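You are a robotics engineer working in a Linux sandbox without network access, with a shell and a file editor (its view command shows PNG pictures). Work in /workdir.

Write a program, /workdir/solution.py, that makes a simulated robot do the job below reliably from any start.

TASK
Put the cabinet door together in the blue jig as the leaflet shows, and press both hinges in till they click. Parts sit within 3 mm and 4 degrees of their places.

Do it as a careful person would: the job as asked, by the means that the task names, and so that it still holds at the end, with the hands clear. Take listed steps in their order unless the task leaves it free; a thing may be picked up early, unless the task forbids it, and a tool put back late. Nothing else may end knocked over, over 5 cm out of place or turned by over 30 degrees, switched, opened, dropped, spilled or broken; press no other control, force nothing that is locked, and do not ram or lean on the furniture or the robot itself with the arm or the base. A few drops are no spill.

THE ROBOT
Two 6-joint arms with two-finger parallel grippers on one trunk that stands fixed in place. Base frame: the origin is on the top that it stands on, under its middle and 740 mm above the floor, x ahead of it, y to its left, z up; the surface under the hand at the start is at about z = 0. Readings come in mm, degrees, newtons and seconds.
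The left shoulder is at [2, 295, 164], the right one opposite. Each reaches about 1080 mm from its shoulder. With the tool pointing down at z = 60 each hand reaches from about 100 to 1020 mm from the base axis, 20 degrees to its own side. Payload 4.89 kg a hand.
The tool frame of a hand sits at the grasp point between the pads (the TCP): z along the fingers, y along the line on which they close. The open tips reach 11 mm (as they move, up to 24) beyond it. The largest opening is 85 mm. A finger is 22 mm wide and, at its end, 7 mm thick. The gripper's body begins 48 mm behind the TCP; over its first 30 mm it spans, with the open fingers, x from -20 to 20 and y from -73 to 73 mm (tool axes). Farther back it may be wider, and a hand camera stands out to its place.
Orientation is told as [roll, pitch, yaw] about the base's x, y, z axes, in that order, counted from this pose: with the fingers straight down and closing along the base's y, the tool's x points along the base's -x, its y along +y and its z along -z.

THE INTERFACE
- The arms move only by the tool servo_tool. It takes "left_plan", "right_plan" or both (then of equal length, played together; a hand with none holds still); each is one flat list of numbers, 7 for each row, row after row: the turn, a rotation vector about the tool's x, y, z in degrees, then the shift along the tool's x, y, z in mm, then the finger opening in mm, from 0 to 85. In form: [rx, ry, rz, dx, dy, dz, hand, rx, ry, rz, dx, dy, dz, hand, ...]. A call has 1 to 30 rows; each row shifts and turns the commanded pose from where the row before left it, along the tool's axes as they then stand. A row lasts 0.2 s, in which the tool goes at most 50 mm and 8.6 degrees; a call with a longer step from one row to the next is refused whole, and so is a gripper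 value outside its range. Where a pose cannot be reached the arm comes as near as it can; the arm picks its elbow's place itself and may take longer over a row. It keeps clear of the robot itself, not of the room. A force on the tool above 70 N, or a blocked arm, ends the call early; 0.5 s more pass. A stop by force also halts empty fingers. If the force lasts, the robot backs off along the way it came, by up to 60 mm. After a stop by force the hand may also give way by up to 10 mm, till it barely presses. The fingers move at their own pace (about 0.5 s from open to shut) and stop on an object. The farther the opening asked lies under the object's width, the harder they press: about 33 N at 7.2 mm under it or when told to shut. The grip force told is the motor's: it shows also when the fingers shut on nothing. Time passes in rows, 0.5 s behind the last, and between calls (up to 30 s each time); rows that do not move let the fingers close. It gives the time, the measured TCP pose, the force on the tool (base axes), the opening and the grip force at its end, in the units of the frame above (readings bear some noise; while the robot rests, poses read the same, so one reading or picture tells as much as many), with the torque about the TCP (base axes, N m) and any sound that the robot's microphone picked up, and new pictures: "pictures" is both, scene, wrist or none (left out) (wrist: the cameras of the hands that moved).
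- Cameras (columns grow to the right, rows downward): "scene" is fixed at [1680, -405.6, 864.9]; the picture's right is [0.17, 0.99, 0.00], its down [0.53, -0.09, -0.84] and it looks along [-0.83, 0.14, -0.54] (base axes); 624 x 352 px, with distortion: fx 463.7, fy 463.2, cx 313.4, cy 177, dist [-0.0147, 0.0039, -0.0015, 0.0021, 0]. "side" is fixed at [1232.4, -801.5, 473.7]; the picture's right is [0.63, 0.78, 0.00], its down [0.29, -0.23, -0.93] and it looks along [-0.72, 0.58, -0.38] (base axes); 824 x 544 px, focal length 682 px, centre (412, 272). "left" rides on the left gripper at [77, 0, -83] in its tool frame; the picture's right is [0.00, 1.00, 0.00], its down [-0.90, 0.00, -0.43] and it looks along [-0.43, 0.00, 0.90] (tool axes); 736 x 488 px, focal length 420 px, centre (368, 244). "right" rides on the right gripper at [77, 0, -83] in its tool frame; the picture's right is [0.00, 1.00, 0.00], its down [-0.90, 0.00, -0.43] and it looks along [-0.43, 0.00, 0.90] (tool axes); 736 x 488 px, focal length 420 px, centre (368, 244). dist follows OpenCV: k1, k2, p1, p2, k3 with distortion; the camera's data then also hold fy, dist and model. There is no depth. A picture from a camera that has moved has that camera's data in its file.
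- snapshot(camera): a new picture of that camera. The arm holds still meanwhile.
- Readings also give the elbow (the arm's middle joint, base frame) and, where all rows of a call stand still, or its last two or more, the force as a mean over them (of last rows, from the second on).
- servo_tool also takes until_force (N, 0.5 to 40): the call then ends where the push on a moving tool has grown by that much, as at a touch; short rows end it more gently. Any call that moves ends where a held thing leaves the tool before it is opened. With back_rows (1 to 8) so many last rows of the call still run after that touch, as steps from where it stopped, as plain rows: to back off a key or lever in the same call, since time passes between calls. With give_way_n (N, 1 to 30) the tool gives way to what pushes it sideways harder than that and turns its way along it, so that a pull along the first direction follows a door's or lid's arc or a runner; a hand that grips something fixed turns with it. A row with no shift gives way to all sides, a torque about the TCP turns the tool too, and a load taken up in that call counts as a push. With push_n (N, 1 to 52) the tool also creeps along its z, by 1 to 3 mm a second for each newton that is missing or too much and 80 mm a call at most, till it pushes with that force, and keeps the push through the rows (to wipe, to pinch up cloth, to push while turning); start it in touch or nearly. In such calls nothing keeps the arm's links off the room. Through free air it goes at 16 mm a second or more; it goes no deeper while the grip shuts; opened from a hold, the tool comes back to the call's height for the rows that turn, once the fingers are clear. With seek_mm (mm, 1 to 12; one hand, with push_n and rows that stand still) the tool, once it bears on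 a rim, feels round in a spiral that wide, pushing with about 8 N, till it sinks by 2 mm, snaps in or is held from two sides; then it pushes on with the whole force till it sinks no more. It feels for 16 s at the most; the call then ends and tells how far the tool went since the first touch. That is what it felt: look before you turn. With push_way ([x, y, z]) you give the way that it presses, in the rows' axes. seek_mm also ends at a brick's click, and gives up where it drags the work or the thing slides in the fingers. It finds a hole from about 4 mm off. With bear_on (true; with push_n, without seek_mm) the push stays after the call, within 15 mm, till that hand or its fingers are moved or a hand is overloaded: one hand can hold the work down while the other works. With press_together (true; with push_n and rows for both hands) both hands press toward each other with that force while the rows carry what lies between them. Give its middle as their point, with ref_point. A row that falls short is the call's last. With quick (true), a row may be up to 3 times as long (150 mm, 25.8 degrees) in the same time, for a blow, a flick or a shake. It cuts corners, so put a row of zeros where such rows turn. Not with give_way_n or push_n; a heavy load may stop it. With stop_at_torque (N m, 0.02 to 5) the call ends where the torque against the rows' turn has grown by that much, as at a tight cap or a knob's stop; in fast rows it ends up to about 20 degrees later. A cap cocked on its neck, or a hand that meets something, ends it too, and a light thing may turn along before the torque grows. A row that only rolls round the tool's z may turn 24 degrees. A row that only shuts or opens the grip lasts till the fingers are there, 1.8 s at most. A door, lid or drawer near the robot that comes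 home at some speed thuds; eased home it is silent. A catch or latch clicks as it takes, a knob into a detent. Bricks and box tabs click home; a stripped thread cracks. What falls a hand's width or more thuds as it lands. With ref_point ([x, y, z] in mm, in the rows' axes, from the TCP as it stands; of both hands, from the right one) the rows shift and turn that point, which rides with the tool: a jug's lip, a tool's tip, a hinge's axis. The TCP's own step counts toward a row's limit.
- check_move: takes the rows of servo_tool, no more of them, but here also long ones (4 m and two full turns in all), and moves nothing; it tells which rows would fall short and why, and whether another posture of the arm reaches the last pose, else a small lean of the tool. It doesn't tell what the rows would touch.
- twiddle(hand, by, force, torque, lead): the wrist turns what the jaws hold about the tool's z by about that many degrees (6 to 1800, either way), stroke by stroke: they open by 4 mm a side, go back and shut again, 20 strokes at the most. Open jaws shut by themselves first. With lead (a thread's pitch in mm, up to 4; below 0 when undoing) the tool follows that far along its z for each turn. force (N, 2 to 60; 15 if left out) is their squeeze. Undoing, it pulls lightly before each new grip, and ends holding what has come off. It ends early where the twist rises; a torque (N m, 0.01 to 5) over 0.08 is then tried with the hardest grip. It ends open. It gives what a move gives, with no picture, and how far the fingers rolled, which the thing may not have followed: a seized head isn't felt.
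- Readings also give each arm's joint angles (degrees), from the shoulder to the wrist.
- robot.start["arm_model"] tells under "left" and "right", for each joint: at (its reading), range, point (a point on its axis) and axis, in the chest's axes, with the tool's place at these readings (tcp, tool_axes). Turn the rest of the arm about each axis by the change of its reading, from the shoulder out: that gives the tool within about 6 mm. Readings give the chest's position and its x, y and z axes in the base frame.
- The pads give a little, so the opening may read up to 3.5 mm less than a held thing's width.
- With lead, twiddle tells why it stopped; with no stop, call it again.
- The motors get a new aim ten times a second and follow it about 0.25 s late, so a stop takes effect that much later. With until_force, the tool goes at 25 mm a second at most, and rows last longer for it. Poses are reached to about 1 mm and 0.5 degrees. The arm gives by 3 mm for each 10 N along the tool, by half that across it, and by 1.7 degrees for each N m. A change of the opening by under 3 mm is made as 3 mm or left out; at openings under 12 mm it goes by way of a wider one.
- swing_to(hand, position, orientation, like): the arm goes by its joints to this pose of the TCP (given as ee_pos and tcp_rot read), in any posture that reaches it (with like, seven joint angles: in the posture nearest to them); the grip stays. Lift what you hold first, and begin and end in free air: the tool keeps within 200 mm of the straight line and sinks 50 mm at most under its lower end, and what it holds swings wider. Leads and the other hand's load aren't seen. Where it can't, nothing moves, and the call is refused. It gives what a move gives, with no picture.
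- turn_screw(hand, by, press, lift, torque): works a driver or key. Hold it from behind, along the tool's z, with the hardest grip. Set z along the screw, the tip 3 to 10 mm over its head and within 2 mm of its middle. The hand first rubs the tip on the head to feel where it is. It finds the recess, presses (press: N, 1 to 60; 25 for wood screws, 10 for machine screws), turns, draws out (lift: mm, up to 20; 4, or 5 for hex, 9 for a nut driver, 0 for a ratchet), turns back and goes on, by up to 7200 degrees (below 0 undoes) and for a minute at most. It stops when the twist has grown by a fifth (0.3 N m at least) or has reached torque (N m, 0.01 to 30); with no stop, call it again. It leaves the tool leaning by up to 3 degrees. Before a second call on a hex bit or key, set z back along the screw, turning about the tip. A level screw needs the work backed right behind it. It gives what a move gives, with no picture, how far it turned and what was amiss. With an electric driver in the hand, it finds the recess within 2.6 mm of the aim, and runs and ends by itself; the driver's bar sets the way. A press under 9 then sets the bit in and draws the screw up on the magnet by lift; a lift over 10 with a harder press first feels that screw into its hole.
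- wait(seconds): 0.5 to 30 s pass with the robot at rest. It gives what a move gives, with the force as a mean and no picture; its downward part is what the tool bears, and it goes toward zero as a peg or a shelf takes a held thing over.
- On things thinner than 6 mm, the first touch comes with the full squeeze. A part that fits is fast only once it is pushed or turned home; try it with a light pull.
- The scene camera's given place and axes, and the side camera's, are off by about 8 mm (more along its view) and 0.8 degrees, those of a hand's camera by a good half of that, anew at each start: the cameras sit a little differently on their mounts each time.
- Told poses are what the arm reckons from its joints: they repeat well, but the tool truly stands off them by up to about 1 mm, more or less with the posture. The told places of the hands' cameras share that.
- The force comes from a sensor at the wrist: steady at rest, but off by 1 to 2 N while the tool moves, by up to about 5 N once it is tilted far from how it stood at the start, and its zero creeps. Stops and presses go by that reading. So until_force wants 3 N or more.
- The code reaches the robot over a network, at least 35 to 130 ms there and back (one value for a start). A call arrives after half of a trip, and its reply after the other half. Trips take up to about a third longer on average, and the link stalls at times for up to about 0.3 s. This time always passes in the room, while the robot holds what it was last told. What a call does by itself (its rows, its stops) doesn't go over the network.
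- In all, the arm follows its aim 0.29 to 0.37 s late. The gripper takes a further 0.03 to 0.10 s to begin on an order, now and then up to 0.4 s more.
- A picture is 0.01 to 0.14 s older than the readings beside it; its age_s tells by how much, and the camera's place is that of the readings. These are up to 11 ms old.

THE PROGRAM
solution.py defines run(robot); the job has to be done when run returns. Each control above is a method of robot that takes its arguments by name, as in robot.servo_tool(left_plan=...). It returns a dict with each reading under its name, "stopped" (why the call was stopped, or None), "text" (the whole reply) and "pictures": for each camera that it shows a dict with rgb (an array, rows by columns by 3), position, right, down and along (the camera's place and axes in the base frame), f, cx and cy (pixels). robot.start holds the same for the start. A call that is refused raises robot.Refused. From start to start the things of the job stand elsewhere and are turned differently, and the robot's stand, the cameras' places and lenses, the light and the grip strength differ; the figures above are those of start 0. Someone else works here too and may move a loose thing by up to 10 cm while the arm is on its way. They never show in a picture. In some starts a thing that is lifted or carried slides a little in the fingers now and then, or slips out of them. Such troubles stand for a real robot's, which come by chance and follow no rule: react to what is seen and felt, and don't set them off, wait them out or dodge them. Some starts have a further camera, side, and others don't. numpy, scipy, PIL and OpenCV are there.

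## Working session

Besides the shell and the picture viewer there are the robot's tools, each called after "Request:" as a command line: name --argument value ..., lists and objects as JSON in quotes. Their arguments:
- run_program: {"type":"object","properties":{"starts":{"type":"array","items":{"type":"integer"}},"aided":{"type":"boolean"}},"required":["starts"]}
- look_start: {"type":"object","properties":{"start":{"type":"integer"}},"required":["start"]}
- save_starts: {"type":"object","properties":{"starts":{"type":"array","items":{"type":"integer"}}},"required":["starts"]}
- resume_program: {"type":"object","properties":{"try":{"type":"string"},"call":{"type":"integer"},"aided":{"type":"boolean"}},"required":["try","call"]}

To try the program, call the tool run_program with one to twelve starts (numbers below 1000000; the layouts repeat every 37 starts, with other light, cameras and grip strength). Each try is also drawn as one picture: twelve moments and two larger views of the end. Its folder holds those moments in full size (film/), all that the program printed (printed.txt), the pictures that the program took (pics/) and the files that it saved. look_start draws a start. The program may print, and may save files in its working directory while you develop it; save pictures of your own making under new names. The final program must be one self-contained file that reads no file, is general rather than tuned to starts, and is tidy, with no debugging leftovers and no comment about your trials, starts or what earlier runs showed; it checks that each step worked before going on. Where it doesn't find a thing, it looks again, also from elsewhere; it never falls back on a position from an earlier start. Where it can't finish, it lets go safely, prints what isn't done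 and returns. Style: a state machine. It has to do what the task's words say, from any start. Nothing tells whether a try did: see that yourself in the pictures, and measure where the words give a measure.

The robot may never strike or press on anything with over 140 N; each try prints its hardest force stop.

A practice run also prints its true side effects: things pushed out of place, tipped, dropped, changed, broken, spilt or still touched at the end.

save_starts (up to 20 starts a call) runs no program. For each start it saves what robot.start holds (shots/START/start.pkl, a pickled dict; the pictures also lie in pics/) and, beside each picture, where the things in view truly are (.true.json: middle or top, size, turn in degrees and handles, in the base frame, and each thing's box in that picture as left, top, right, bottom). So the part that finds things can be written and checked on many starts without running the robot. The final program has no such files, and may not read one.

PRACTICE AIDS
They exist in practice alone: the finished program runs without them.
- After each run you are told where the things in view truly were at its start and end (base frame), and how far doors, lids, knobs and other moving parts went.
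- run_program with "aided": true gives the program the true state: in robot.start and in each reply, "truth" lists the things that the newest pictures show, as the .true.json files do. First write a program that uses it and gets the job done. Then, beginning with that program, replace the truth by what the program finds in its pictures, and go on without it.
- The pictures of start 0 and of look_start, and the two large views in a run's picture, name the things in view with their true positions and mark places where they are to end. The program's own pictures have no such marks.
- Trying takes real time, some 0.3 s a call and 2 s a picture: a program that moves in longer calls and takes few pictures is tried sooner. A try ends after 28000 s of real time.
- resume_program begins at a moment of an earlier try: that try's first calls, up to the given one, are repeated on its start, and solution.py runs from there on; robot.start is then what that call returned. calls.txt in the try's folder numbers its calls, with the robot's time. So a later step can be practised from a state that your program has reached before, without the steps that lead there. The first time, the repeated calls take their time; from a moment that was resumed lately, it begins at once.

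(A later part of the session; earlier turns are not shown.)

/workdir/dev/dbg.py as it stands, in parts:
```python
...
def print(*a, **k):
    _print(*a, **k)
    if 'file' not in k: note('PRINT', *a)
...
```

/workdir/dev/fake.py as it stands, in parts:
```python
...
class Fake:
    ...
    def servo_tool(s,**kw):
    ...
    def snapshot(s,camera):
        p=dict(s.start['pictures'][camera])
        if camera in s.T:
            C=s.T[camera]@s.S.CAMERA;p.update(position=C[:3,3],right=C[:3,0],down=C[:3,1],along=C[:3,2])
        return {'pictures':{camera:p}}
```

```bash
cd /workdir; cat src/p6_grasp.py; cat dev/final.sh dev/b.sh dev/res.py
```

```text
# ---------------------------------------------------------------- choosing grips

def both_ways(*values):
    return sorted({s * v for v in values for s in SIDES})


STILE_PINCHES = [(1, 19, box(both_ways(0, 25, 50), (0,), both_ways(0, 5.5, 12))),
                 (2, 57, box(both_ways(0, 25, 50), both_ways(0, 3, 5.5), (0,)))]
# Per kind: the axis on which the fingers close, the width there, and places for the middle between the tips.
PINCHES = {'plain stile': STILE_PINCHES, 'bored stile': STILE_PINCHES,
           'panel': [(1, 5.6, box(both_ways(0, 35, 70, 82, 91), (0,), both_ways(0, 28, 42, 51)))],
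           'rail': [(0, 57, box((0,), both_ways(0, 5.5, 7.5), both_ways(0, 10, 18, 26, 34))),
                    (1, 19, box(both_ways(0, 8), (0,), both_ways(0, 12, 24, 34)))],
           'hinge': [(1, 15.8, box((21, 27, 38, 50), (0,), (2.8, 5.5, 13))), (0, 34, box((0,), (0,), (-1.5,)))]}
BACKING = np.array([0, 6, 14, 24, 38, 60.0])    # stations on the way to a grip
LIFT = 35.0
PLIERS_OPENING = 35.0
RESTING = {'plain stile': [Z, -Z, Y, -Y], 'bored stile': [Z, -Z, Y, -Y], 'rail': [Y, -Y], 'panel': [Y, -Y],
           'hinge': [Z - 0.3 * X]}


class Grips:
    """Ways to hold a part at one width: tool poses in the part's frame, how good each is, and how much
    of the pads' length it has on the part beyond what it needs.

    Planning adds the opening to come in with, the lean that the fingers give to the part and how deep
    that would sink it into what it lies on, the goal (a pose and the gates before it), and the grip with
    which the other hand takes over there.
    """

    def __init__(self, axis, width, tools, merits, spares):
        self.axis, self.width, self.tools, self.merits, self.spares = axis, width, tools, merits, spares
        self.openings, self.lean, self.sink = np.full(len(tools), width + 14.0), np.eye(4), 0
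        self.goal = self.onward = None

    def way(self, part):
        """The tool poses at which the fingers shut on the part, and at which they have lifted it clear."""
        tools = part.pose @ self.lean @ self.tools
        return tools, shift(0, 0, LIFT + self.sink) @ tools

    def but(self, **changes):
        grips = copy.copy(self)
        vars(grips).update(changes)
        return grips

    def only(self, chosen):
        return self.but(**{name: vars(self)[name][chosen] for name in ('tools', 'merits', 'spares', 'openings')})


def pinches(kind, axis, width, tips):
    """The grips that close along this axis of the part with enough of the pads on it."""
    closing, solids = np.eye(3)[axis], SHAPES[kind].solids
    level = turn(closing, np.arange(0, 360, 15)) @ axes(np.roll(closing, 1), np.roll(closing, 2))
    turned = np.concatenate([level, level @ turn(Z, 180)])
    tools = (shift(tips)[:, None] @ turned @ shift(0, 0, -tip_reach(width))).reshape(-1, 4, 4)
    pad = box(np.linspace(-10, 10, 6), (0,), tip_reach(width) - np.linspace(1, 36, 14))
    touch = np.array([solids.distance(moved(tools, pad + s * (width / 2 - 1.5) * Y)) < 0 for s in SIDES])
    area = touch.sum(2).min(0)
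    spares = 0.45 * area - (8 if 'stile' in kind else 5.3)
    balls = gripper_balls(width + 6)
    good = ((solids.distance(moved(tools, balls[:, :3])) - balls[:, 3]).min(1) > 1) & (spares > 0)
    middles = moved(tools[good], (touch.all(0)[good] @ pad / area[good, None])[:, None])[:, 0]
    slant = np.degrees(np.arccos(np.minimum(abs(tools[good, :3, 2]).max(1), 1)))
    merits = 0.7 * np.log(area[good]) - np.linalg.norm(middles, axis=1) / 35 - slant / 30
    return Grips(axis, width, tools[good], merits, spares[good])


GRIPS = {kind: [pinches(kind, *pinch) for pinch in ways] for kind, ways in PINCHES.items()}


def ranked(choice):
    """The grips one by one, the best first."""
    return sorted((grips.only(i) for grips in choice for i in range(len(grips.tools))), key=lambda grip: -grip.merits)


def best_merit(choice):
    return max([grips.merits.max() for grips in choice] + [-5])


def room(space, stations, least, spare=JOINT_SPARE):
    """The least clearance over each row's stations (tool poses); rows under least aren't followed up."""
    gaps = np.full(len(stations[0]), np.inf)
    for tools in stations:
        live = gaps >= least
        if live.any():
            gaps[live] = np.minimum(gaps[live], space.clearance(space.linkage.joints(tools[live], spare)))
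    return gaps


def backed(tools):
    return [tools @ shift(0, 0, -back) for back in BACKING]


def takeable(cell, arm, part, choice):
    """Those of the grips with which the arm can take the part where it lies; the closing tips may just touch down."""
    found = []
    for grips in choice:
        way = grips.way(part)
        shut = room(cell.space(arm, grips.width, [part], NO_LOAD), way, -1.2)
        gaps, openings = np.zeros((2, len(shut)))
        for play, least in ((24, 4), (16, 2.5), (24, 2.5), (10, 1.5)) if not grips.sink else ((34, 2.5), (30, 1)):
            left = (shut >= -1.2) & (openings == 0)
            coming = room(cell.space(arm, grips.width + play, load=NO_LOAD), backed(way[0][left]), least)
            fits = np.flatnonzero(left)[coming >= least]
            gaps[fits] = np.minimum(coming[coming >= least], shut[fits] + 4)
            openings[fits] = grips.width + play
        merits = grips.merits + np.minimum(gaps, 6) / 6 - 1.5 * (shut < 0.9)
        found.append(grips.but(merits=merits, openings=openings).only(openings > 0))
    return [grips for grips in found if len(grips.tools)]


def leaning(cell, part, choice):
    """The grips, set askew by turns to which the lying part is free to give way when the fingers close."""
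    shape = part.shape
    length, upward = np.eye(3)[np.ptp(shape.corners, axis=0).argmax()], part.pose[2, :3]
    turns = np.concatenate([turn(upward, both_ways(8, 16)), turn(length, both_ways(8))])
    turns = shift(shape.middle) @ turns @ shift(-shape.middle)
    sunk = (shape.corners @ upward).min() - (moved(turns, shape.corners) @ upward).min(1)
    turns = shift(np.outer(sunk, upward)) @ turns
    gaps = solids_of(cell.things([part])).distance(moved(shift(0, 0, 3) @ part.pose @ turns, shape.skin)).min(1)
    tilts = np.linalg.norm(np.cross(upward, turns[:, :3, :3] @ upward), axis=1)
    return [grips.but(lean=lean).only(grips.spares > grips.width * tilt)
            for lean, tilt in zip(turns[gaps > 0], tilts[gaps > 0]) for grips in choice]


def scooping(part):
    """The grips on a lying panel that slant down onto an edge; it lines up with the fingers as they lift it."""
    if part.kind != 'panel' or abs(part.pose[2, 1]) < 0.7:
        return []
    (grips,), corners, up = GRIPS['panel'], part.shape.corners, np.sign(part.pose[2, 1]) * Y
    tips, found = moved(grips.tools, tip_reach(grips.width) * Z[None])[:, 0], []
    for out, angle in itertools.product((X, -X, Z, -Z), (10, 18, 26, 34, 42)):
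        edge = corners[(corners @ (out - up)).argmax()]
        lean = shift(edge) @ turn(np.cross(out, up), angle) @ shift(11 * up - edge)
        inward = (grips.tools[:, :3, 2] @ out < -0.6) & ((edge - tips) @ out < 34)
        sink = np.ptp(corners @ out) * np.sin(np.radians(angle))
        found.append(grips.but(lean=lean, sink=sink, merits=grips.merits - angle / 30).only(inward))
    return found


def placeable(cell, arm, part, choice, goals):
    """Those of the grips with which the arm can bring the part to one of the goals, and leave it there."""
    found = []
    for grips, (T, gates) in itertools.product(choice, goals):
        way = [shift(gate) @ T @ grips.tools for gate in [np.zeros(3), *gates]]
        gaps = room(cell.space(arm, grips.width, [part], NO_LOAD), way, 0.5)
        live = gaps >= 0.5
        with part.supposed(T):
            leaving = room(cell.space(arm, grips.width + 14, load=NO_LOAD), backed(way[0][live]), 0.5)
        gaps[live] = np.minimum(gaps[live] + 4, leaving)
        found.append(grips.but(merits=grips.merits + np.minimum(gaps, 6) / 6, goal=(T, gates)).only(gaps >= 0.5))
    return [grips for grips in found if len(grips.tools)]


def resting_poses(cell, part, count=1500):
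    """Poses in which the part would lie free on the board."""
    ups = np.array(RESTING[part.kind])[RNG.integers(0, len(RESTING[part.kind]), count)]
    yaws = RNG.integers(0, 2, count) * 180 + RNG.uniform(-1, 1, count) * (6 if 'stile' in part.kind else 90)
    poses = shift(RNG.uniform((-380, -140, 0), (380, 130, 0), (count, 3))) @ turn(Z, yaws) @ inv(axes(ups, X))
    poses[:, 2, 3] = BOARD_Z - moved(poses, part.shape.corners)[..., 2].min(1)
    points = moved(poses, part.shape.feelers)
    others = solids_of(cell.things([part]))
    apart = Solids(others.faces[1:]).distance(moved(cell.kit.pose, points)).min(1)
    return cell.kit.pose @ poses[(abs(points[..., :2]) < (400, 150)).all((1, 2)) & (apart > 14)]


def layable(cell, arm, part, choice, goals=()):
    """Those of the grips with which the arm can lay the part down where it can then be taken for a goal."""
    fitting = placeable(cell, arm, part, GRIPS[part.kind], goals) if goals else GRIPS[part.kind]
    found = []
    for T in resting_poses(cell, part)[:150]:
        laying = placeable(cell, arm, part, choice, [(T, [LIFT * Z])])
        with part.supposed(T):
            onward = laying and takeable(cell, arm, part, fitting)
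        if onward:
            for grips in laying:
                grips.merits += 2 * best_merit(onward) - gap(part.pose, T)[0] / 400
            found += laying
        if len(found) > 25:
            break
    return found


def passable(cell, giver, part, choice, goals):
    """Those of the grips with which the arm can hold the part out so that the other one can take it for a goal."""
    taker = giver.mate
    with taker.alone():
        fitting = placeable(cell, taker, part, GRIPS[part.kind], goals)
    holds = ranked(choice)
    if not holds or not fitting:
        return []
    count = 3000
    holds = [holds[i] for i in RNG.integers(0, min(len(holds), 150), count)]
    poses = (shift(RNG.uniform((60, -110, 70), (380, 60, 300), (count, 3))) @ turn(Z, RNG.uniform(0, 360, count))
             @ turn(Y, RNG.normal(0, 8, count)) @ turn(X, RNG.uniform(0, 360, count)))
    # Should the part fall, it had better fall from low down and far from the table's edge.
    risks = poses[:, 2, 3] / 80 + np.maximum(-60 - moved(poses, part.shape.corners)[..., 1].min(1), 0) / 40
    poses = cell.kit.pose @ poses
    tools = poses @ np.array([grip.tools for grip in holds])
    gaps = room(cell.space(giver, holds[0].width + 14, [part], NO_LOAD), backed(tools)[::5], 25)
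    gaps = np.minimum(gaps, solids_of(cell.things([part])).distance(moved(poses, part.shape.feelers)).min(1))
    found = []
    for i in sorted(np.flatnonzero((gaps > 25) & (tools[:, 2, 2] < -0.2)), key=risks.__getitem__)[:300]:
        with part.supposed(poses[i]), giver.supposed(tools[i]):
            taking = ranked(takeable(cell, taker, part, fitting))
        if taking:
            merit = holds[i].merits + taking[0].merits - risks[i]
            found.append(holds[i].but(merits=merit, goal=(poses[i], [np.zeros(3)]), onward=taking[0]).only(np.newaxis))
        if len(found) > 25:
            break
    return found


def dragging(cell, arm, part, count=400):
    """A way to draw a hemmed-in part into the open with the shut fingers on its top.

    It is a tool pose just over the part and the level shift to make from there, or None.
    """
    skin = moved(part.pose, part.shape.skin)
    tops = skin[(part.shape.normals @ part.pose[2, :3] > 0.7) & (skin[:, 2] > skin[:, 2].max() - 8)]
    if not len(tops):
        return None
    tops = tops[np.argsort(np.linalg.norm(tops - part.middle, axis=1))[:len(tops) // 8 + 1]]
    tools = axes(RNG.normal(size=(count, 3)) * (0.3, 0.3, 0) - Z, RNG.normal(size=(count, 3)))
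    lowest = moved(tools, box((-11, 11), (-7.3, 7.3), (tip_reach(0),)))
    tools[:, :3, 3] = RNG.choice(tops, count) + 5 * Z - lowest[np.arange(count), lowest[..., 2].argmin(1)]
    space, others = cell.space(arm, 0, [part], NO_LOAD), solids_of(cell.things([part]))
    tools = tools[room(space, [shift(0, 0, -5) @ tools, *backed(tools)], 3) >= 3]
    pulls = unit(RNG.normal(size=(count, 3)) * (1, 1, 0)) * RNG.uniform(35, 100, (count, 1))
    gaps = np.array([others.distance(skin[::3] + 3 * Z + share * pulls[:, None]).min(1)
                     for share in np.linspace(0, 1, 6)])
    ends = moved(inv(cell.kit.pose), part.middle + pulls)
    pulls = pulls[(gaps > min(gaps[0, 0] - 0.5, 1)).all(0) & (abs(ends[:, :2]) < (390, 140)).all(1)]
    best, found = -np.inf, None
    for pull in pulls[:16]:
        gaps = room(space, [shift(share * pull - 5 * Z) @ tools for share in (1, 0.25, 0.5, 0.75)]
                    + [shift(pull + 60 * Z) @ tools], 3)
        if (gaps >= 3).any():
            with part.supposed(shift(pull) @ part.pose):
                taking = takeable(cell, arm, part, GRIPS[part.kind] + scooping(part))
            merit = best_merit(taking) - np.linalg.norm(pull) / 100
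            if merit > max(best, -4):
                best, found = merit, (tools[(np.minimum(gaps, 10) - 30 * tools[:, 2, 2]).argmax()], pull)
    return found


def pliers(cell, arm, hinge, seat):
    """Tool poses that put one finger on a wing of the hinge and the other behind the stile."""
    tools = []
    for (slant, x, y), s, roll in itertools.product([(30, -13, 13), (25, -18, 10), (40, -11, 15)], SIDES, (0, 180)):
        along = -turn(Z, s * slant)[:3, 0]
        tips = seat @ axes(along, np.cross(Z, along), (x, s * y, -8))
        tools.append(tips @ shift(0, 0, -tip_reach(21)) @ turn(Z, roll))
    tools = np.array(tools)
    return tools[room(cell.space(arm, PLIERS_OPENING, [hinge]), backed(tools), 2) >= 2]


def is_feasible(cell, arm, part, grip):
    """Whether there are free ways to the grip, and with the part from there to the first gate."""
    T, gates = grip.goal
    tool, lifted = grip.way(part)
    if cell.space(arm, grip.openings).route(arm.tool, backed(tool)[-1]) is None:
        return False
    carrying = cell.space(arm, grip.width, [part], moved(inv(grip.tools), part.shape.feelers))
    return carrying.route(lifted, shift(gates[0]) @ T @ grip.tools) is not None


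def first_feasible(cell, arm, part, choice):
    return next((grip for grip in ranked(choice)[:20] if is_feasible(cell, arm, part, grip)), None)
cd /workdir; sh dev/b.sh; grep -v '#D$' dev/lib.py > solution.py
cd /workdir; cat src/p1_geom.py src/p2_shapes.py src/p3_robot.py src/p4_vision.py src/p4b_search.py src/p5_arm.py src/p6_grasp.py $(ls src/p7*.py 2>/dev/null) > dev/lib.py
cat dev/lib.py "$@" > solution.py
"""res.py run call [state]: builds solution.py to resume there"""
import sys,glob,pickle,base64,os,re
run,call=sys.argv[1],int(sys.argv[2])
d=pickle.load(open(sorted(glob.glob(f'/workdir/runs/{run}/s{call:03d}_*.pkl'),key=os.path.getmtime)[-1],'rb'));d['call']=call
if len(sys.argv)>3: d['state']=sys.argv[3]
n=int(re.search(r'start(\d+)',run)[1]);f=f'/workdir/shots/{n}/start.pkl'
st=pickle.load(open(f if os.path.exists(f) else f'/workdir/shots/{n%37}/start.pkl','rb'))
d['arm_model']=st['arm_model'];d['pictures']={h:{k:st['pictures'][h][k] for k in('f','cx','cy')} for h in('left','right')}
os.system('sh /workdir/dev/b.sh dev/dbg.py '+' '.join(sys.argv[4:]))
open('/workdir/solution.py','a').write('\nRESUME = %r\n'%base64.b64encode(pickle.dumps(d)).decode())
print(d['state'])
```

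```bash
cd /workdir; ls runs | tail -30; sed -n 590,660p runs/034_start32/calls.txt | cut -c1-220; cat runs/034_start32/printed.txt
```

```text
031_start77
031_start82
032_start74
032_start75
032_start78
032_start79
032_start80
032_start81
032_start83
032_start84
032_start87
032_start90
032_start97
032_start98
033_start97
034_start27
034_start28
034_start29
034_start30
034_start31
034_start32
034_start33
034_start34
034_start35
034_start36
035_start106
035_start143
035_start32
035_start69
036_start32
590 1473.0 s servo_tool
591 1474.7 s servo_tool
592 1476.4 s servo_tool
593 1476.5 s snapshot
594 1481.1 s servo_tool
595 1482.1 s servo_tool
596 1484.8 s servo_tool
597 1484.9 s snapshot
598 1485.0 s snapshot
599 1491.2 s servo_tool
600 1496.5 s servo_tool
601 1496.6 s snapshot
602 1501.9 s servo_tool
603 1503.5 s servo_tool
604 1505.0 s servo_tool
605 1506.5 s servo_tool
606 1508.0 s servo_tool
607 1509.5 s servo_tool
608 1511.1 s servo_tool
609 1512.6 s servo_tool
610 1514.1 s servo_tool
611 1515.6 s servo_tool
612 1517.1 s servo_tool
613 1518.7 s servo_tool
614 1520.2 s servo_tool
615 1521.7 s servo_tool
616 1523.2 s servo_tool
617 1524.8 s servo_tool
618 1526.3 s servo_tool
619 1527.8 s servo_tool
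620 1529.3 s servo_tool
621 1530.8 s servo_tool
622 1532.3 s servo_tool
623 1533.9 s servo_tool
624 1535.4 s servo_tool
625 1537.1 s servo_tool
626 1538.6 s servo_tool
627 1540.1 s servo_tool
628 1541.7 s servo_tool
629 1543.4 s servo_tool
630 1545.1 s servo_tool
631 1546.8 s servo_tool
632 1548.3 s servo_tool
633 1549.8 s servo_tool
634 1551.3 s servo_tool
635 1552.9 s servo_tool
636 1554.4 s servo_tool
637 1555.9 s servo_tool
638 1557.4 s servo_tool
639 1559.2 s servo_tool
640 1562.5 s servo_tool
641 1562.6 s snapshot
642 1562.8 s snapshot
643 1568.2 s servo_tool
644 1572.5 s servo_tool
645 1574.2 s servo_tool
646 1575.9 s servo_tool
647 1581.3 s servo_tool
648 1583.1 s servo_tool
649 1588.0 s servo_tool
650 1589.7 s servo_tool
651 1595.1 s servo_tool
652 1595.2 s snapshot
653 1599.4 s servo_tool
654 1601.2 s servo_tool
655 1601.3 s snapshot
656 1606.3 s servo_tool
657 1611.2 s servo_tool
658 1611.4 s snapshot
659 1616.2 s servo_tool
660 1620.9 s servo_tool
take: the rail slipped in the right hand
hand_over: the right arm did not get through: right hand out of reach, approached as far as the arm can
carry: the hinge slipped in the left hand
release: the hinge has not stayed in its place
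locate: the hinge is not where it was
drag: no grip is found for the hinge
drag: no grip is found for the hinge
drag: no grip is found for the hinge
survey: no free way for the right arm
release: the hinge has not stayed in its place
carry: the hinge slipped in the right hand
```

```bash
cd /workdir; cat dev/dbg.py; ls runs/036*; cat runs/036*/printed.txt | head -50; ls -t dev | head -20
```

```text
import pickle
np.set_printoptions(precision=2, suppress=True, linewidth=200)
def note(*a):
    with open('log.txt', 'a') as f:
        print(*[('%.2f' % x if isinstance(x, (float, np.floating)) else x) for x in a], file=f)
_print = print
def print(*a, **k):
    _print(*a, **k)
    if 'file' not in k: note('PRINT', *a)
def tell(cell, p):
    T = inv(cell.kit.pose) @ p.pose
    note('  ', p.kind, T[:3, 3].round(1), 'x', T[:3, 0], 'up', T[2, :3], 'sup', p.support, int(p.seen), 'cover', getattr(p, 'cover', 0))
SHOTS = [0]
def shot(cell, views, name, part=None):
    SHOTS[0] += 1
    if not views: return
    things = [t for t in cell.things() if part is None or t.kind != part.kind or gap(t.pose, part.pose)[0] > 25] + ([part] if part else [])
    solids, ims = solids_of(things), []
    for v in views:
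        im = np.ascontiguousarray(v.image[..., ::-1].clip(0, 255).astype(np.uint8))
        for t in things:
            P = moved(t.pose, t.shape.edges); P = P[v.shows(P, solids)]
            for u in v.pixels(P):
                cv2.circle(im, tuple(u.round().astype(int)), 0, (0, 0, 255) if t is part else (255, 255, 0) if t.kind == 'kit' else (255, 0, 255), -1)
        ims.append(im)
    ims += [ims[0] * 0] * (-len(ims) % 3 if len(ims) > 3 else 0)
    cv2.imwrite('d%02d_%s.jpg' % (SHOTS[0], name), np.vstack([np.hstack(ims[i:i + 3]) for i in range(0, len(ims), 3)]), [1, 90])
    pickle.dump(([(v.camera, v.told, v.pose, v.wobble, v.fingers and v.fingers.faces, v.balls) for v in views], [(t.kind, t.pose) for t in cell.things()], part and (part.kind, part.pose)),
                open('d%02d_%s.pkl' % (SHOTS[0], name), 'wb'))
CALLS = [0]
_call = Cell.call
def call(self, *a, **k):
    CALLS[0] += 1
    r = _call(self, *a, **k)
    odd = [l for l in r['text'].split('\n') if l.strip() and not l.startswith(('time_s', 'left_', 'right_', 'left joints allow', 'right joints allow', 'chest'))]
    keys = [x for x in r if not x.startswith(('time_s', 'left_', 'right_', 'left joints allow', 'right joints allow', 'chest', 'text', 'stopped', 'pictures', 'truth'))]
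    if odd or keys: note('   #', CALLS[0], odd, {x: r[x] for x in keys})
    return r
Cell.call = call
_snap = Cell.view
def snap(self, camera, picture=None):
    CALLS[0] += picture is None
    return _snap(self, camera, picture)
Cell.view = snap
def dump(job, state):
    c = job.cell
    if c.kit.pose is None: return
    ix = lambda p: c.parts.index(p) if p in c.parts else None
    allp = job.places + job.stands
    g = getattr(job, 'grip', None)
    d = dict(state=state, kit=c.kit.pose, mounts=c.mounts, parts=[(p.kind, p.pose) for p in c.parts], fitted=[ix(p.part) for p in job.places],
             arms={h: (a.aim, a.asked, ix(a.held), a.grasp, a.width) for h, a in c.arms.items()}, part=ix(job.part), worker=job.worker.hand,
             target=job.target and allp.index(job.target), place=job.place and allp.index(job.place), grip=g and dict(g.__dict__, onward=g.onward and dict(g.onward.__dict__, onward=None)), origin=job.origin, rests={h: a.rest for h, a in c.arms.items()},
             alike=getattr(job, 'alike', None), then=getattr(job, 'then', None) and job.then.__name__,
             clicked=[p.clicked for p in job.places], clicks=c.clicks, trail=job.trail)
    pickle.dump(d, open('s%03d_%s.pkl' % (CALLS[0], state), 'wb'))
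def run(robot):
    if 'RESUME' not in globals():
        return Job(robot).run()
    import base64
    d = pickle.loads(base64.b64decode(RESUME)); CALLS[0] = d['call']
    start = dict(robot.start); start['arm_model'] = d['arm_model']
    start['pictures'] = {h: dict(p, rgb=np.zeros((488, 736, 3), np.uint8)) for h, p in d['pictures'].items()}
    robot.start = start
    job = Job(robot); c = job.cell; allp = job.places + job.stands
    c.kit.pose, c.mounts, c.parts = d['kit'], d['mounts'], [Thing(*p) for p in d['parts']]
    at = lambda L, i: None if i is None else L[i]
    for p, i in zip(job.places, d['fitted']): p.part = at(c.parts, i)
    for h, (aim, asked, held, grasp, width) in d.get('arms', {}).items():
        a = c.arms[h]; a.aim, a.asked, a.held, a.grasp, a.width = aim, asked, at(c.parts, held), grasp, width
    job.part, job.target, job.place, job.alike = at(c.parts, d.get('part')), at(allp, d.get('target')), at(allp, d.get('place')), d.get('alike')
    job.worker, job.origin = c.arms[d.get('worker', 'right')], d.get('origin')
    mk = lambda g: g and GRIPS['hinge'][0].but(**dict(g, onward=mk(g.get('onward'))))
    job.grip = mk(d.get('grip'))
    for h, r in d.get('rests', {}).items(): c.arms[h].rest = r
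    if d.get('then'): job.then = getattr(job, d['then'])
    for p, k in zip(job.places, d.get('clicked', [])): p.clicked = k
    job.in_doubt = False
    c.clicks, job.trail = d.get('clicks', 0), d.get('trail', [])
    first = getattr(job, d['state'])
    def once():
        del job.survey
        return first
    job.survey = once
    job.run()
calls.txt
film
film.png
pics
printed.txt
solution.py
start 1557.4 [734.1, -323.3, 267.4] [0.0, -30.1, -135.0] [1.6, 1.8, 0.7] [0.11, 0.0, 0.0] 16.0 [3.6, 42.7, 0.0, 41.3, 60.6, 109.4, 142.7] None None
   left [712.6, -211.2, 247.9] [20.8, 53.0, 0.0, 59.9, 147.0, 22.1, -163.1]
    {'name': 'bored stile', 'centre': [648.0, -288.0, 216.0], 'size': [300.0, 57.0, 19.0], 'yaw': -45.0, 'tilt': 88, 'foot_top_z': [187.0, 245.0]}
    {'name': 'press-in hinge', 'centre': [718.0, -339.0, 245.0], 'size': [62.0, 82.0, 29.0], 'yaw': -45.0, 'tilt': 87, 'foot_top_z': [203.0, 287.0]}
    {'name': 'press-in hinge', 'centre': [343.0, -115.0, 23.0], 'size': [62.0, 82.0, 29.0], 'yaw': -53.0, 'tilt': 22, 'foot_top_z': [-6.0, 52.0]}
    {'name': 'door jig', 'centre': [626.0, -308.0, 119.0], 'size': [350.0, 125.0, 214.0], 'yaw': 135.0, 'tilt': 0, 'foot_top_z': [12.0, 226.0]}
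snap 1557.4 [734.1, -323.3, 267.4] [0.0, -30.1, -135.0] [1.6, 1.8, 0.7] [0.11, 0.0, 0.0] 16.0 [3.6, 42.7, 0.0, 41.3, 60.6, 109.4, 142.7] None None
   left [712.6, -211.2, 247.9] [20.8, 53.0, 0.0, 59.9, 147.0, 22.1, -163.1]
    {'name': 'bored stile', 'centre': [648.0, -288.0, 216.0], 'size': [300.0, 57.0, 19.0], 'yaw': -45.0, 'tilt': 88, 'foot_top_z': [187.0, 245.0]}
    {'name': 'press-in hinge', 'centre': [718.0, -339.0, 245.0], 'size': [62.0, 82.0, 29.0], 'yaw': -45.0, 'tilt': 87, 'foot_top_z': [203.0, 287.0]}
    {'name': 'press-in hinge', 'centre': [343.0, -115.0, 23.0], 'size': [62.0, 82.0, 29.0], 'yaw': -53.0, 'tilt': 22, 'foot_top_z': [-6.0, 52.0]}
    {'name': 'door jig', 'centre': [626.0, -308.0, 119.0], 'size': [350.0, 125.0, 214.0], 'yaw': 135.0, 'tilt': 0, 'foot_top_z': [12.0, 226.0]}
open 1559.7 [733.1, -323.5, 267.2] [0.0, -30.2, -135.0] [0.3, -0.3, 0.0] [0.08, 0.01, 0.01] 30.0 [3.7, 42.6, 0.0, 41.7, 60.7, 109.4, 142.8] None None
   left [712.6, -211.2, 247.9] [20.8, 53.0, 0.0, 59.9, 147.0, 22.1, -163.1]
    {'name': 'bored stile', 'centre': [648.0, -288.0, 215.0], 'size': [300.0, 57.0, 19.0], 'yaw': -45.0, 'tilt': 90, 'foot_top_z': [187.0, 244.0]}
    {'name': 'press-in hinge', 'centre': [720.0, -336.0, 244.0], 'size': [62.0, 82.0, 29.0], 'yaw': -45.0, 'tilt': 92, 'foot_top_z': [202.0, 286.0]}
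    {'name': 'press-in hinge', 'centre': [343.0, -115.0, 23.0], 'size': [62.0, 82.0, 29.0], 'yaw': -53.0, 'tilt': 22, 'foot_top_z': [-6.0, 52.0]}
    {'name': 'door jig', 'centre': [626.0, -308.0, 119.0], 'size': [350.0, 125.0, 214.0], 'yaw': 135.0, 'tilt': 0, 'foot_top_z': [12.0, 226.0]}
open 1561.4 [733.1, -323.5, 267.2] [0.0, -30.2, -135.0] [0.2, -0.4, -0.1] [0.1, -0.01, -0.01] 30.0 [3.7, 42.6, 0.0, 41.7, 60.7, 109.4, 142.8] None None
   left [712.6, -211.2, 247.9] [20.8, 53.0, 0.0, 59.9, 147.0, 22.1, -163.1]
    {'name': 'bored stile', 'centre': [648.0, -288.0, 215.0], 'size': [300.0, 57.0, 19.0], 'yaw': -45.0, 'tilt': 90, 'foot_top_z': [187.0, 244.0]}
    {'name': 'press-in hinge', 'centre': [720.0, -336.0, 244.0], 'size': [62.0, 82.0, 29.0], 'yaw': -45.0, 'tilt': 92, 'foot_top_z': [202.0, 286.0]}
    {'name': 'press-in hinge', 'centre': [343.0, -115.0, 23.0], 'size': [62.0, 82.0, 29.0], 'yaw': -53.0, 'tilt': 22, 'foot_top_z': [-6.0, 52.0]}
    {'name': 'door jig', 'centre': [626.0, -308.0, 119.0], 'size': [350.0, 125.0, 214.0], 'yaw': 135.0, 'tilt': 0, 'foot_top_z': [12.0, 226.0]}
open 1563.0 [733.1, -323.5, 267.2] [0.0, -30.2, -135.0] [0.2, -0.3, 0.1] [0.1, 0.0, 0.0] 30.0 [3.7, 42.6, 0.0, 41.7, 60.7, 109.4, 142.8] None None
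   left [712.6, -211.2, 247.9] [20.8, 53.0, 0.0, 59.9, 147.0, 22.1, -163.1]
    {'name': 'bored stile', 'centre': [648.0, -288.0, 215.0], 'size': [300.0, 57.0, 19.0], 'yaw': -45.0, 'tilt': 90, 'foot_top_z': [187.0, 244.0]}
    {'name': 'press-in hinge', 'centre': [720.0, -336.0, 244.0], 'size': [62.0, 82.0, 29.0], 'yaw': -45.0, 'tilt': 92, 'foot_top_z': [202.0, 286.0]}
    {'name': 'press-in hinge', 'centre': [343.0, -115.0, 23.0], 'size': [62.0, 82.0, 29.0], 'yaw': -53.0, 'tilt': 22, 'foot_top_z': [-6.0, 52.0]}
    {'name': 'door jig', 'centre': [626.0, -308.0, 119.0], 'size': [350.0, 125.0, 214.0], 'yaw': 135.0, 'tilt': 0, 'foot_top_z': [12.0, 226.0]}
t31.py
lib.py
final_034.py
x1.py
t30.py
t29.py
final.sh
t28.py
t27.py
t26.py
t25.py
drop.py
t24.py
t23.py
t22.py
e4.py
dbg.py
t21.py
mch.py
t20.py
```

```bash
cd /workdir; cat dev/x1.py; cat src/p2_shapes.py; ls runs/034_start32/pics | sed -n 1,400p | tr '\n' ' '
```

```text
def line_up(self):
    arm, R = self.worker, self.cell.kit.pose[:3, :3]
    self.alike = self.nearest_alike(self.part, self.place)
    self.measure(1, self.front, [self.tool_at(self.place.gates[1])])
    arm.tare()
    g0, g1 = self.place.gates
    for rep in range(2):
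        ok = arm.feel(self.tool_at(g0), 5, 3)
        print('g0', ok, self.off(), arm.felt[0] @ R)
        ok = arm.feel(self.tool_at(g1), 5, 3)
        print('g1', ok, self.off(), arm.felt[0] @ R, arm.felt[1] @ R)
        arm.nudge(np.eye(4))
        print('rest', self.off(), arm.felt[0] @ R, arm.felt[1] @ R)
    arm.feel(self.tool_at(g0), 15, 3)
    for s in np.linspace(0, 1, 15)[1:]:
        arm.nudge(self.tool_at(g0 + s * (g1 - g0)) @ inv(arm.aim))
        print('step', g0 + s * (g1 - g0), self.off(), arm.felt[0] @ R, arm.felt[1] @ R)
    self.cell.view('left')
    Job.finish = lambda self: None
Job.line_up = line_up


# ---------------------------------------------------------------- the kit

SIDES = (-1, 1)
DOOR_Y = 40.0            # the door's middle plane in the jig
BOARD_Z = 12.0
SLOT_Z = 24.0            # the floor of the jig's slot
BORE_X, BORE_Z = 85.0, 6.0
LIP = np.array([(3.3, 19), (9.5, 19), (9.5, 28.6), (3.2, 27.9)])       # the section of a groove's wall
PANEL_CLIPS = shift(295, DOOR_Y, 73.5)


def kit_solids():
    """The board, the jig, and the dark holders on the board: hinge holder, rail rack, panel clips."""
    y = DOOR_Y
    board = [box((-410, 410), (-160, 160), (0, 12))]
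    jig = [np.vstack([box((-175, 175), (8, 133), (12, 22.5)), box((-173.5, 173.5), (9.5, 131.5), (SLOT_Z,))])]
    holders = [box((195, 365), (-140, -84.5), (12, 26)), box((195, 365), (-52.5, -44.5), (12, 28))]
    for s in SIDES:
        jig += [prism(0, (-168.5, 168.5), [(y + s * 9.9, SLOT_Z), (y + s * 22, SLOT_Z), (y + s * 22, 52.3),
                                           (y + s * 12.9, 52.3), (y + s * 9.9, 46)]),
                prism(1, (y - 22, y + 9.9), [(s * 150.5, SLOT_Z), (s * 168.5, SLOT_Z), (s * 168.5, 124.2),
                                             (s * 154.5, 124.2), (s * 150.5, 116)]),
                prism(0, (s * 141, s * 168.5), [(y + 9.9, SLOT_Z), (110, SLOT_Z), (64, 226.4),
                                                (y + 13.9, 226.4), (y + 9.9, 218)])]
        holders += [box((-365, -195), (-90 + s * 4.5, -90 + s * 25), (12, 26.3))]
        holders += [box((x - 9, x + 9), (y + s * 3.5, y + s * 17.5), (12, 34)) for x in (225, 365)]
    return board, jig, holders


def stile_shape(groove, bored):
    """x runs along it, y through it; the groove lies toward z times groove."""
    clouds = [box((-150, 150), (-9.5, 9.5), (-28.5 * groove, 19 * groove))]
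    clouds += [prism(0, (-150, 150), LIP * (s, groove)) for s in SIDES]
    marks = []
    for s in SIDES if bored else ():
        holes = [ring(s * BORE_X, BORE_Z, 17.5)] + [ring(s * BORE_X + d, BORE_Z - 9.5, 4, 8) for d in (-22.5, 22.5)]
        marks += [(prism(1, (-9.5,), hole), -Y) for hole in holes]
    shape = Shape(clouds, 4, marks)
    # The bores and the groove's rim tell which way round it lies.
    rim = (abs(shape.edges[:, 1]) < 3.5) & (shape.edges[:, 2] * groove > 27)
    shape.weights[rim | (shape.sides[:, 0] == shape.sides[:, 1]).all(1)] = 3
    return shape


def rail_shape():
    """z runs along it, y through it; the groove lies toward -x."""
    clouds = [box((-19, 28.5), (-9.5, 9.5), (-53, 53))]
    for s in SIDES:
        clouds += [prism(2, (-53, 53), LIP[:, ::-1] * (-1, s)),
                   prism(0, (-18.4, 28.3), [(-3, s * 53), (3, s * 53), (2.3, s * 61.9), (-2.3, s * 61.9)])]
    shape = Shape(clouds, 2.5)
    # The tenons' ends tell on which side the groove lies.
    shape.weights[(abs(shape.edges[:, 2]) > 53.5) & (abs(shape.edges[:, 0]) > 18.2)] = 5
    return shape


def hinge_shape():
    """The origin is the cup's middle under the flange; x runs along the arm, z out of the door."""
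    clouds = [np.vstack([prism(2, (-11.6,), ring(0, 0, 16.5, 20)), prism(2, (0,), ring(0, 0, 17, 20))]),
              prism(2, (0, 1.2), ring(0, 0, 18.3, 24)),
              box((-17.8, -1.4), (-31, 31), (0, 1.2)),
              box((-0.4, 13), (-4.8, 4.8), (1.2, 11.3)),
              np.vstack([box((12.8, 63.8), (-6.5, 6.5), (3.2,)), box((12.8, 64.1), (-8, 8), (14.7,)),
                         box((13.9, 62.5), (-6.1, 6.1), (17,))])]
    clouds += [prism(2, (-11, 0), ring(-9.5, s * 22.5, 3.7, 8)) for s in SIDES]
    patch = prism(2, (1.2,), [(-11, -10.5), (-11, 10.5), (14, 10.5), (14, -10.5)])
    return Shape(clouds, 2, [(patch, Z)])


KIT = Shape(sum(kit_solids(), []), 7)
KIT_COLOURS = np.repeat(np.arange(3), [len(group) for group in kit_solids()])
SHAPES = {'plain stile': stile_shape(1, False), 'bored stile': stile_shape(-1, True), 'rail': rail_shape(),
          'panel': Shape([box((-101.5, 101.5), (-2.8, 2.8), (-61.5, 61.5))], 4), 'hinge': hinge_shape()}
TABLE = Solids([np.array([[0, 0, 1.0, 0], [0, -1, 0, -215]])])
LEAFLET_SPACE = Solids.around([prism(0, (-590, 0), [(155, 0), (335, 268), (640, 268), (640, 0)])])
000_left.json 000_left.png 000_right.json 000_right.png 000_scene.json 000_scene.png 000_side.json 000_side.png 004_left.json 004_left.png 006_left.json 006_left.png 009_left.json 009_left.png 011_left.json 011_left.png 014_left.json 014_left.png 019_right.json 019_right.png 022_right.json 022_right.png 025_right.json 025_right.png 028_right.json 028_right.png 031_right.json 031_right.png 036_right.json 036_right.png 043_right.json 043_right.png 046_right.json 046_right.png 054_right.json 054_right.png 059_left.json 059_left.png 063_right.json 063_right.png 064_left.json 064_left.png 068_left.json 068_left.png 1001_left.json 1001_left.png 1004_left.json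 1004_left.png 1008_right.json 1008_right.png 1010_right.json 1010_right.png 1013_right.json 1013_right.png 1017_right.json 1017_right.png 1021_right.json 1021_right.png 1025_right.json 1025_right.png 1028_right.json 1028_right.png 1041_left.json 1041_left.png 1043_left.json 1043_left.png 1053_left.json 1053_left.png 1057_left.json 1057_left.png 1059_left.json 1059_left.png 1063_left.json 1063_left.png 1068_left.json 1068_left.png 1070_left.json 1070_left.png 1076_left.json 1076_left.png 1079_right.json 1079_right.png 1081_right.json 1081_right.png 1088_right.json 1088_right.png 1090_right.json 1090_right.png 1100_right.json 1100_right.png 1103_left.json 1103_left.png 1107_right.json 1107_right.png 1108_left.json 1108_left.png 1112_left.json 1112_left.png 1130_left.json 1130_left.png 1131_right.json 1131_right.png 1137_left.json 1137_left.png 113_left.json 113_left.png 1140_left.json 1140_left.png 1142_left.json 1142_left.png 1144_left.json 1144_left.png 1146_left.json 1146_left.png 1148_left.json 1148_left.png 114_right.json 114_right.png 1153_right.json 1153_right.png 1155_right.json 1155_right.png 1157_right.json 1157_right.png 1161_right.json 1161_right.png 1163_right.json 1163_right.png 1183_right.json 1183_right.png 1185_right.json 1185_right.png 1189_right.json 1189_right.png 1191_right.json 1191_right.png 1202_left.json 1202_left.png 1205_left.json 1205_left.png 1208_left.json 1208_left.png 1212_left.json 1212_left.png 1214_left.json 1214_left.png 1217_left.json 1217_left.png 1222_right.json 1222_right.png 1224_right.json 1224_right.png 1227_right.json 1227_right.png 1230_right.json 1230_right.png 1232_right.json 1232_right.png 1234_right.json 1234_right.png 1236_right.json 1236_right.png 123_right.json 123_right.png 1242_right.json 1242_right.png 1244_right.json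 1244_right.png 1254_right.json 1254_right.png 1256_right.json 1256_right.png 1259_right.json 1259_right.png 125_right.json 125_right.png 1261_right.json 1261_right.png 1271_right.json 1271_right.png 1273_right.json 1273_right.png 1276_right.json 1276_right.png 1278_right.json 1278_right.png 1286_right.json 1286_right.png 1288_left.json 1288_left.png 1292_right.json 1292_right.png 1293_left.json 1293_left.png 1299_left.json 1299_left.png 129_right.json 129_right.png 1316_left.json 1316_left.png 1317_right.json 1317_right.png 131_right.json 131_right.png 1340_left.json 1340_left.png 1344_right.json 1344_right.png 1357_left.json 1357_left.png 1362_right.json 1362_right.png 138_right.json 138_right.png 141_left.json 141_left.png 145_right.json 145_right.png 146_left.json 146_left.png 148_left.json 148_left.png 165_left.json 165_left.png 166_right.json 166_right.png 171_right.json 171_right.png 174_right.json 174_right.png 187_right.json 187_right.png 189_right.json 189_right.png 195_right.json 195_right.png 197_right.json 197_right.png 208_left.json 208_left.png 210_left.json 210_left.png 214_left.json 214_left.png 217_left.json 217_left.png 221_left.json 221_left.png 223_left.json 223_left.png 228_right.json 228_right.png 230_right.json 230_right.png 232_right.json 232_right.png 235_right.json 235_right.png 238_right.json 238_right.png 240_right.json 240_right.png 243_right.json 243_right.png 245_right.json 245_right.png 254_right.json 254_right.png 258_left.json 258_left.png 262_right.json 262_right.png 263_left.json 263_left.png 268_left.json 268_left.png 283_left.json 283_left.png 284_right.json 284_right.png 289_right.json 289_right.png 292_right.json 292_right.png 297_right.json 297_right.png 300_right.json 300_right.png 305_right.json 305_right.png 308_left.json 308_left.png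 312_right.json 312_right.png 313_left.json 313_left.png 317_left.json 317_left.png 331_left.json 331_left.png 332_right.json 332_right.png 340_right.json 340_right.png 342_right.json 342_right.png 346_right.json 346_right.png 348_right.json 348_right.png 358_right.json 358_right.png 360_left.json 360_left.png 364_right.json 364_right.png 365_left.json 365_left.png 368_left.json 368_left.png 416_left.json 416_left.png 417_right.json 417_right.png 425_right.json 425_right.png 428_right.json 428_right.png 432_right.json 432_right.png 434_right.json 434_right.png 439_right.json 439_right.png 441_left.json 441_left.png 446_right.json 446_right.png 447_left.json 447_left.png 452_left.json 452_left.png 467_left.json 467_left.png 468_right.json 468_right.png 475_right.json 475_right.png 477_right.json 477_right.png 481_left.json 481_left.png 483_left.json 483_left.png 490_left.json 490_left.png 492_right.json 492_right.png 505_left.json 505_left.png 508_left.json 508_left.png 510_left.json 510_left.png 512_left.json 512_left.png 514_left.json 514_left.png 516_left.json 516_left.png 521_right.json 521_right.png 523_right.json 523_right.png 526_right.json 526_right.png 529_right.json 529_right.png 532_right.json 532_right.png 534_right.json 534_right.png 537_right.json 537_right.png 539_right.json 539_right.png 551_right.json 551_right.png 555_right.json 555_right.png 559_right.json 559_right.png 561_right.json 561_right.png 573_right.json 573_right.png 576_right.json 576_right.png 584_left.json 584_left.png 
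```

```bash
cd /workdir; cat > solution.py <<'EOF'
import numpy as np
def show(tag, r):
    print(tag, r['time_s'], r['right_ee_pos'], r['right_tcp_rot'], r['right_ft_force'], r['right_ft_torque'], r['right_opening'], r.get('stopped'), r.get('heard'))
    for t in r.get('truth', []):
        if 'hinge' in t['name'] or 'bored' in t['name']:
            print('    ', t['name'], t['centre'], t['yaw'], t['tilt'])
def run(robot):
    show('start', robot.start)
    show('open', robot.servo_tool(right_plan=[0,0,0,0,0,0,30.0]*4, pictures='wrist'))
    robot.snapshot(camera='left')
    for k in range(8):
        r = robot.servo_tool(right_plan=[0,0,0,0,0,-5.0,30.0], until_force=10)
        r2 = robot.snapshot(camera='left')
        r['truth'] = r2['truth']
        show('back%d' % k, r)
EOF
```

```text
(no output)
```

Request:
resume_program --try "034_start32" --call 638 --aided true

```text
start 32: the program ran to its end; ended at 1568 s after 18 calls; force stops 0; side effects: none; picture: runs/037_start32/film.png
truly, at the start (base frame, mm): plain stile middle [734.0, -240.0, 41.0], turned -44.0 degrees; tenoned rail middle [904.0, -363.0, 36.0], turned -36.0 degrees; tenoned rail middle [843.0, -461.0, 22.0], turned 24.0 degrees; door panel middle [438.0, -78.0, 74.0], turned 135.0 degrees; bored stile middle [763.0, -170.0, 41.0], turned -45.0 degrees; press-in hinge middle [655.0, 16.0, 12.0], turned 46.0 degrees; press-in hinge middle [344.0, -115.0, 23.0], turned -53.0 degrees; door jig middle [626.0, -307.0, 119.0], turned 135.0 degrees; carton leaflet middle [438.0, -757.0, 133.0], turned -45.0 degrees; door leaflet middle [665.0, -655.0, 133.0], turned 136.0 degrees
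truly, at the end (base frame, mm): plain stile middle [647.0, -287.0, 53.0], turned -45.0 degrees; tenoned rail middle [733.0, -373.0, 134.0], turned 135.0 degrees; tenoned rail middle [561.0, -201.0, 134.0], turned -45.0 degrees; door panel middle [646.0, -287.0, 132.0], turned -45.0 degrees; bored stile middle [648.0, -288.0, 215.0], turned -45.0 degrees; press-in hinge middle [727.0, -330.0, 241.0], turned -47.0 degrees; press-in hinge middle [343.0, -115.0, 23.0], turned -53.0 degrees; door jig middle [626.0, -308.0, 119.0], turned 135.0 degrees; door kit board middle [675.0, -258.0, 17.0], turned 135.0 degrees; door leaflet middle [665.0, -655.0, 133.0], turned 136.0 degrees
288.0, 216.0] -45.0 88
     press-in hinge [718.0, -339.0, 245.0] -45.0 87
     press-in hinge [343.0, -115.0, 23.0] -53.0 22
open 1559.1 [733.0, -323.1, 267.1] [0.0, -30.1, -135.0] [0.3, -0.3, 0.2] [0.1, 0.01, 0.0] 30.0 None None
     bored stile [648.0, -288.0, 215.0] -45.0 90
     press-in hinge [727.0, -330.0, 241.0] -47.0 106
     press-in hinge [343.0, -115.0, 23.0] -53.0 22
back0 1560.2 [735.5, -322.3, 270.7] [0.0, -30.1, -135.0] [0.0, -0.8, -0.4] [0.13, -0.01, -0.02] 30.0 None None
     bored stile [648.0, -288.0, 215.0] -45.0 90
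     press-in hinge [727.0, -330.0, 241.0] -47.0 106
     press-in hinge [343.0, -115.0, 23.0] -53.0 22
back1 1561.3 [736.4, -320.3, 275.3] [0.0, -30.1, -135.0] [-0.2, -0.8, -0.4] [0.11, -0.04, -0.01] 30.0 None None
     bored stile [648.0, -288.0, 215.0] -45.0 90
     press-in hinge [727.0, -330.0, 241.0] -47.0 106
     press-in hinge [343.0, -115.0, 23.0] -53.0 22
back2 1562.4 [738.4, -318.4, 279.6] [0.0, -30.1, -135.0] [-0.4, -0.9, -0.5] [0.12, -0.07, -0.01] 30.0 None None
     bored stile [648.0, -288.0, 215.0] -45.0 90
     press-in hinge [727.0, -330.0, 241.0] -47.0 106
     press-in hinge [343.0, -115.0, 23.0] -53.0 22
back3 1563.5 [740.8, -316.2, 283.6] [0.0, -30.1, -135.0] [-0.4, -1.1, -0.4] [0.14, -0.06, -0.02] 30.0 None None
     bored stile [648.0, -288.0, 215.0] -45.0 90
     press-in hinge [727.0, -330.0, 241.0] -47.0 106
     press-in hinge [343.0, -115.0, 23.0] -53.0 22
back4 1564.6 [742.2, -315.1, 288.6] [0.1, -30.1, -135.0] [-0.4, -1.1, -0.5] [0.13, -0.05, -0.02] 30.0 None None
     bored stile [648.0, -288.0, 215.0] -45.0 90
     press-in hinge [727.0, -330.0, 241.0] -47.0 106
     press-in hinge [343.0, -115.0, 23.0] -53.0 22
back5 1565.7 [744.0, -313.2, 292.5] [0.0, -30.1, -135.0] [-0.1, -0.8, -0.6] [0.1, -0.01, -0.02] 30.0 None None
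     bored stile [648.0, -288.0, 215.0] -45.0 90
     press-in hinge [727.0, -330.0, 241.0] -47.0 106
     press-in hinge [343.0, -115.0, 23.0] -53.0 22
back6 1566.7 [745.6, -311.1, 297.1] [0.0, -30.1, -135.0] [-0.1, -0.9, -0.6] [0.11, -0.01, -0.02] 30.0 None None
     bored stile [648.0, -288.0, 215.0] -45.0 90
     press-in hinge [727.0, -330.0, 241.0] -47.0 106
     press-in hinge [343.0, -115.0, 23.0] -53.0 22
back7 1567.8 [747.0, -309.1, 301.4] [0.0, -30.1, -135.0] [0.0, -0.9, 0.1] [0.14, -0.04, -0.02] 30.0 None None
     bored stile [648.0, -288.0, 215.0] -45.0 90
     press-in hinge [727.0, -330.0, 241.0] -47.0 106
     press-in hinge [343.0, -115.0, 23.0] -53.0 22
```

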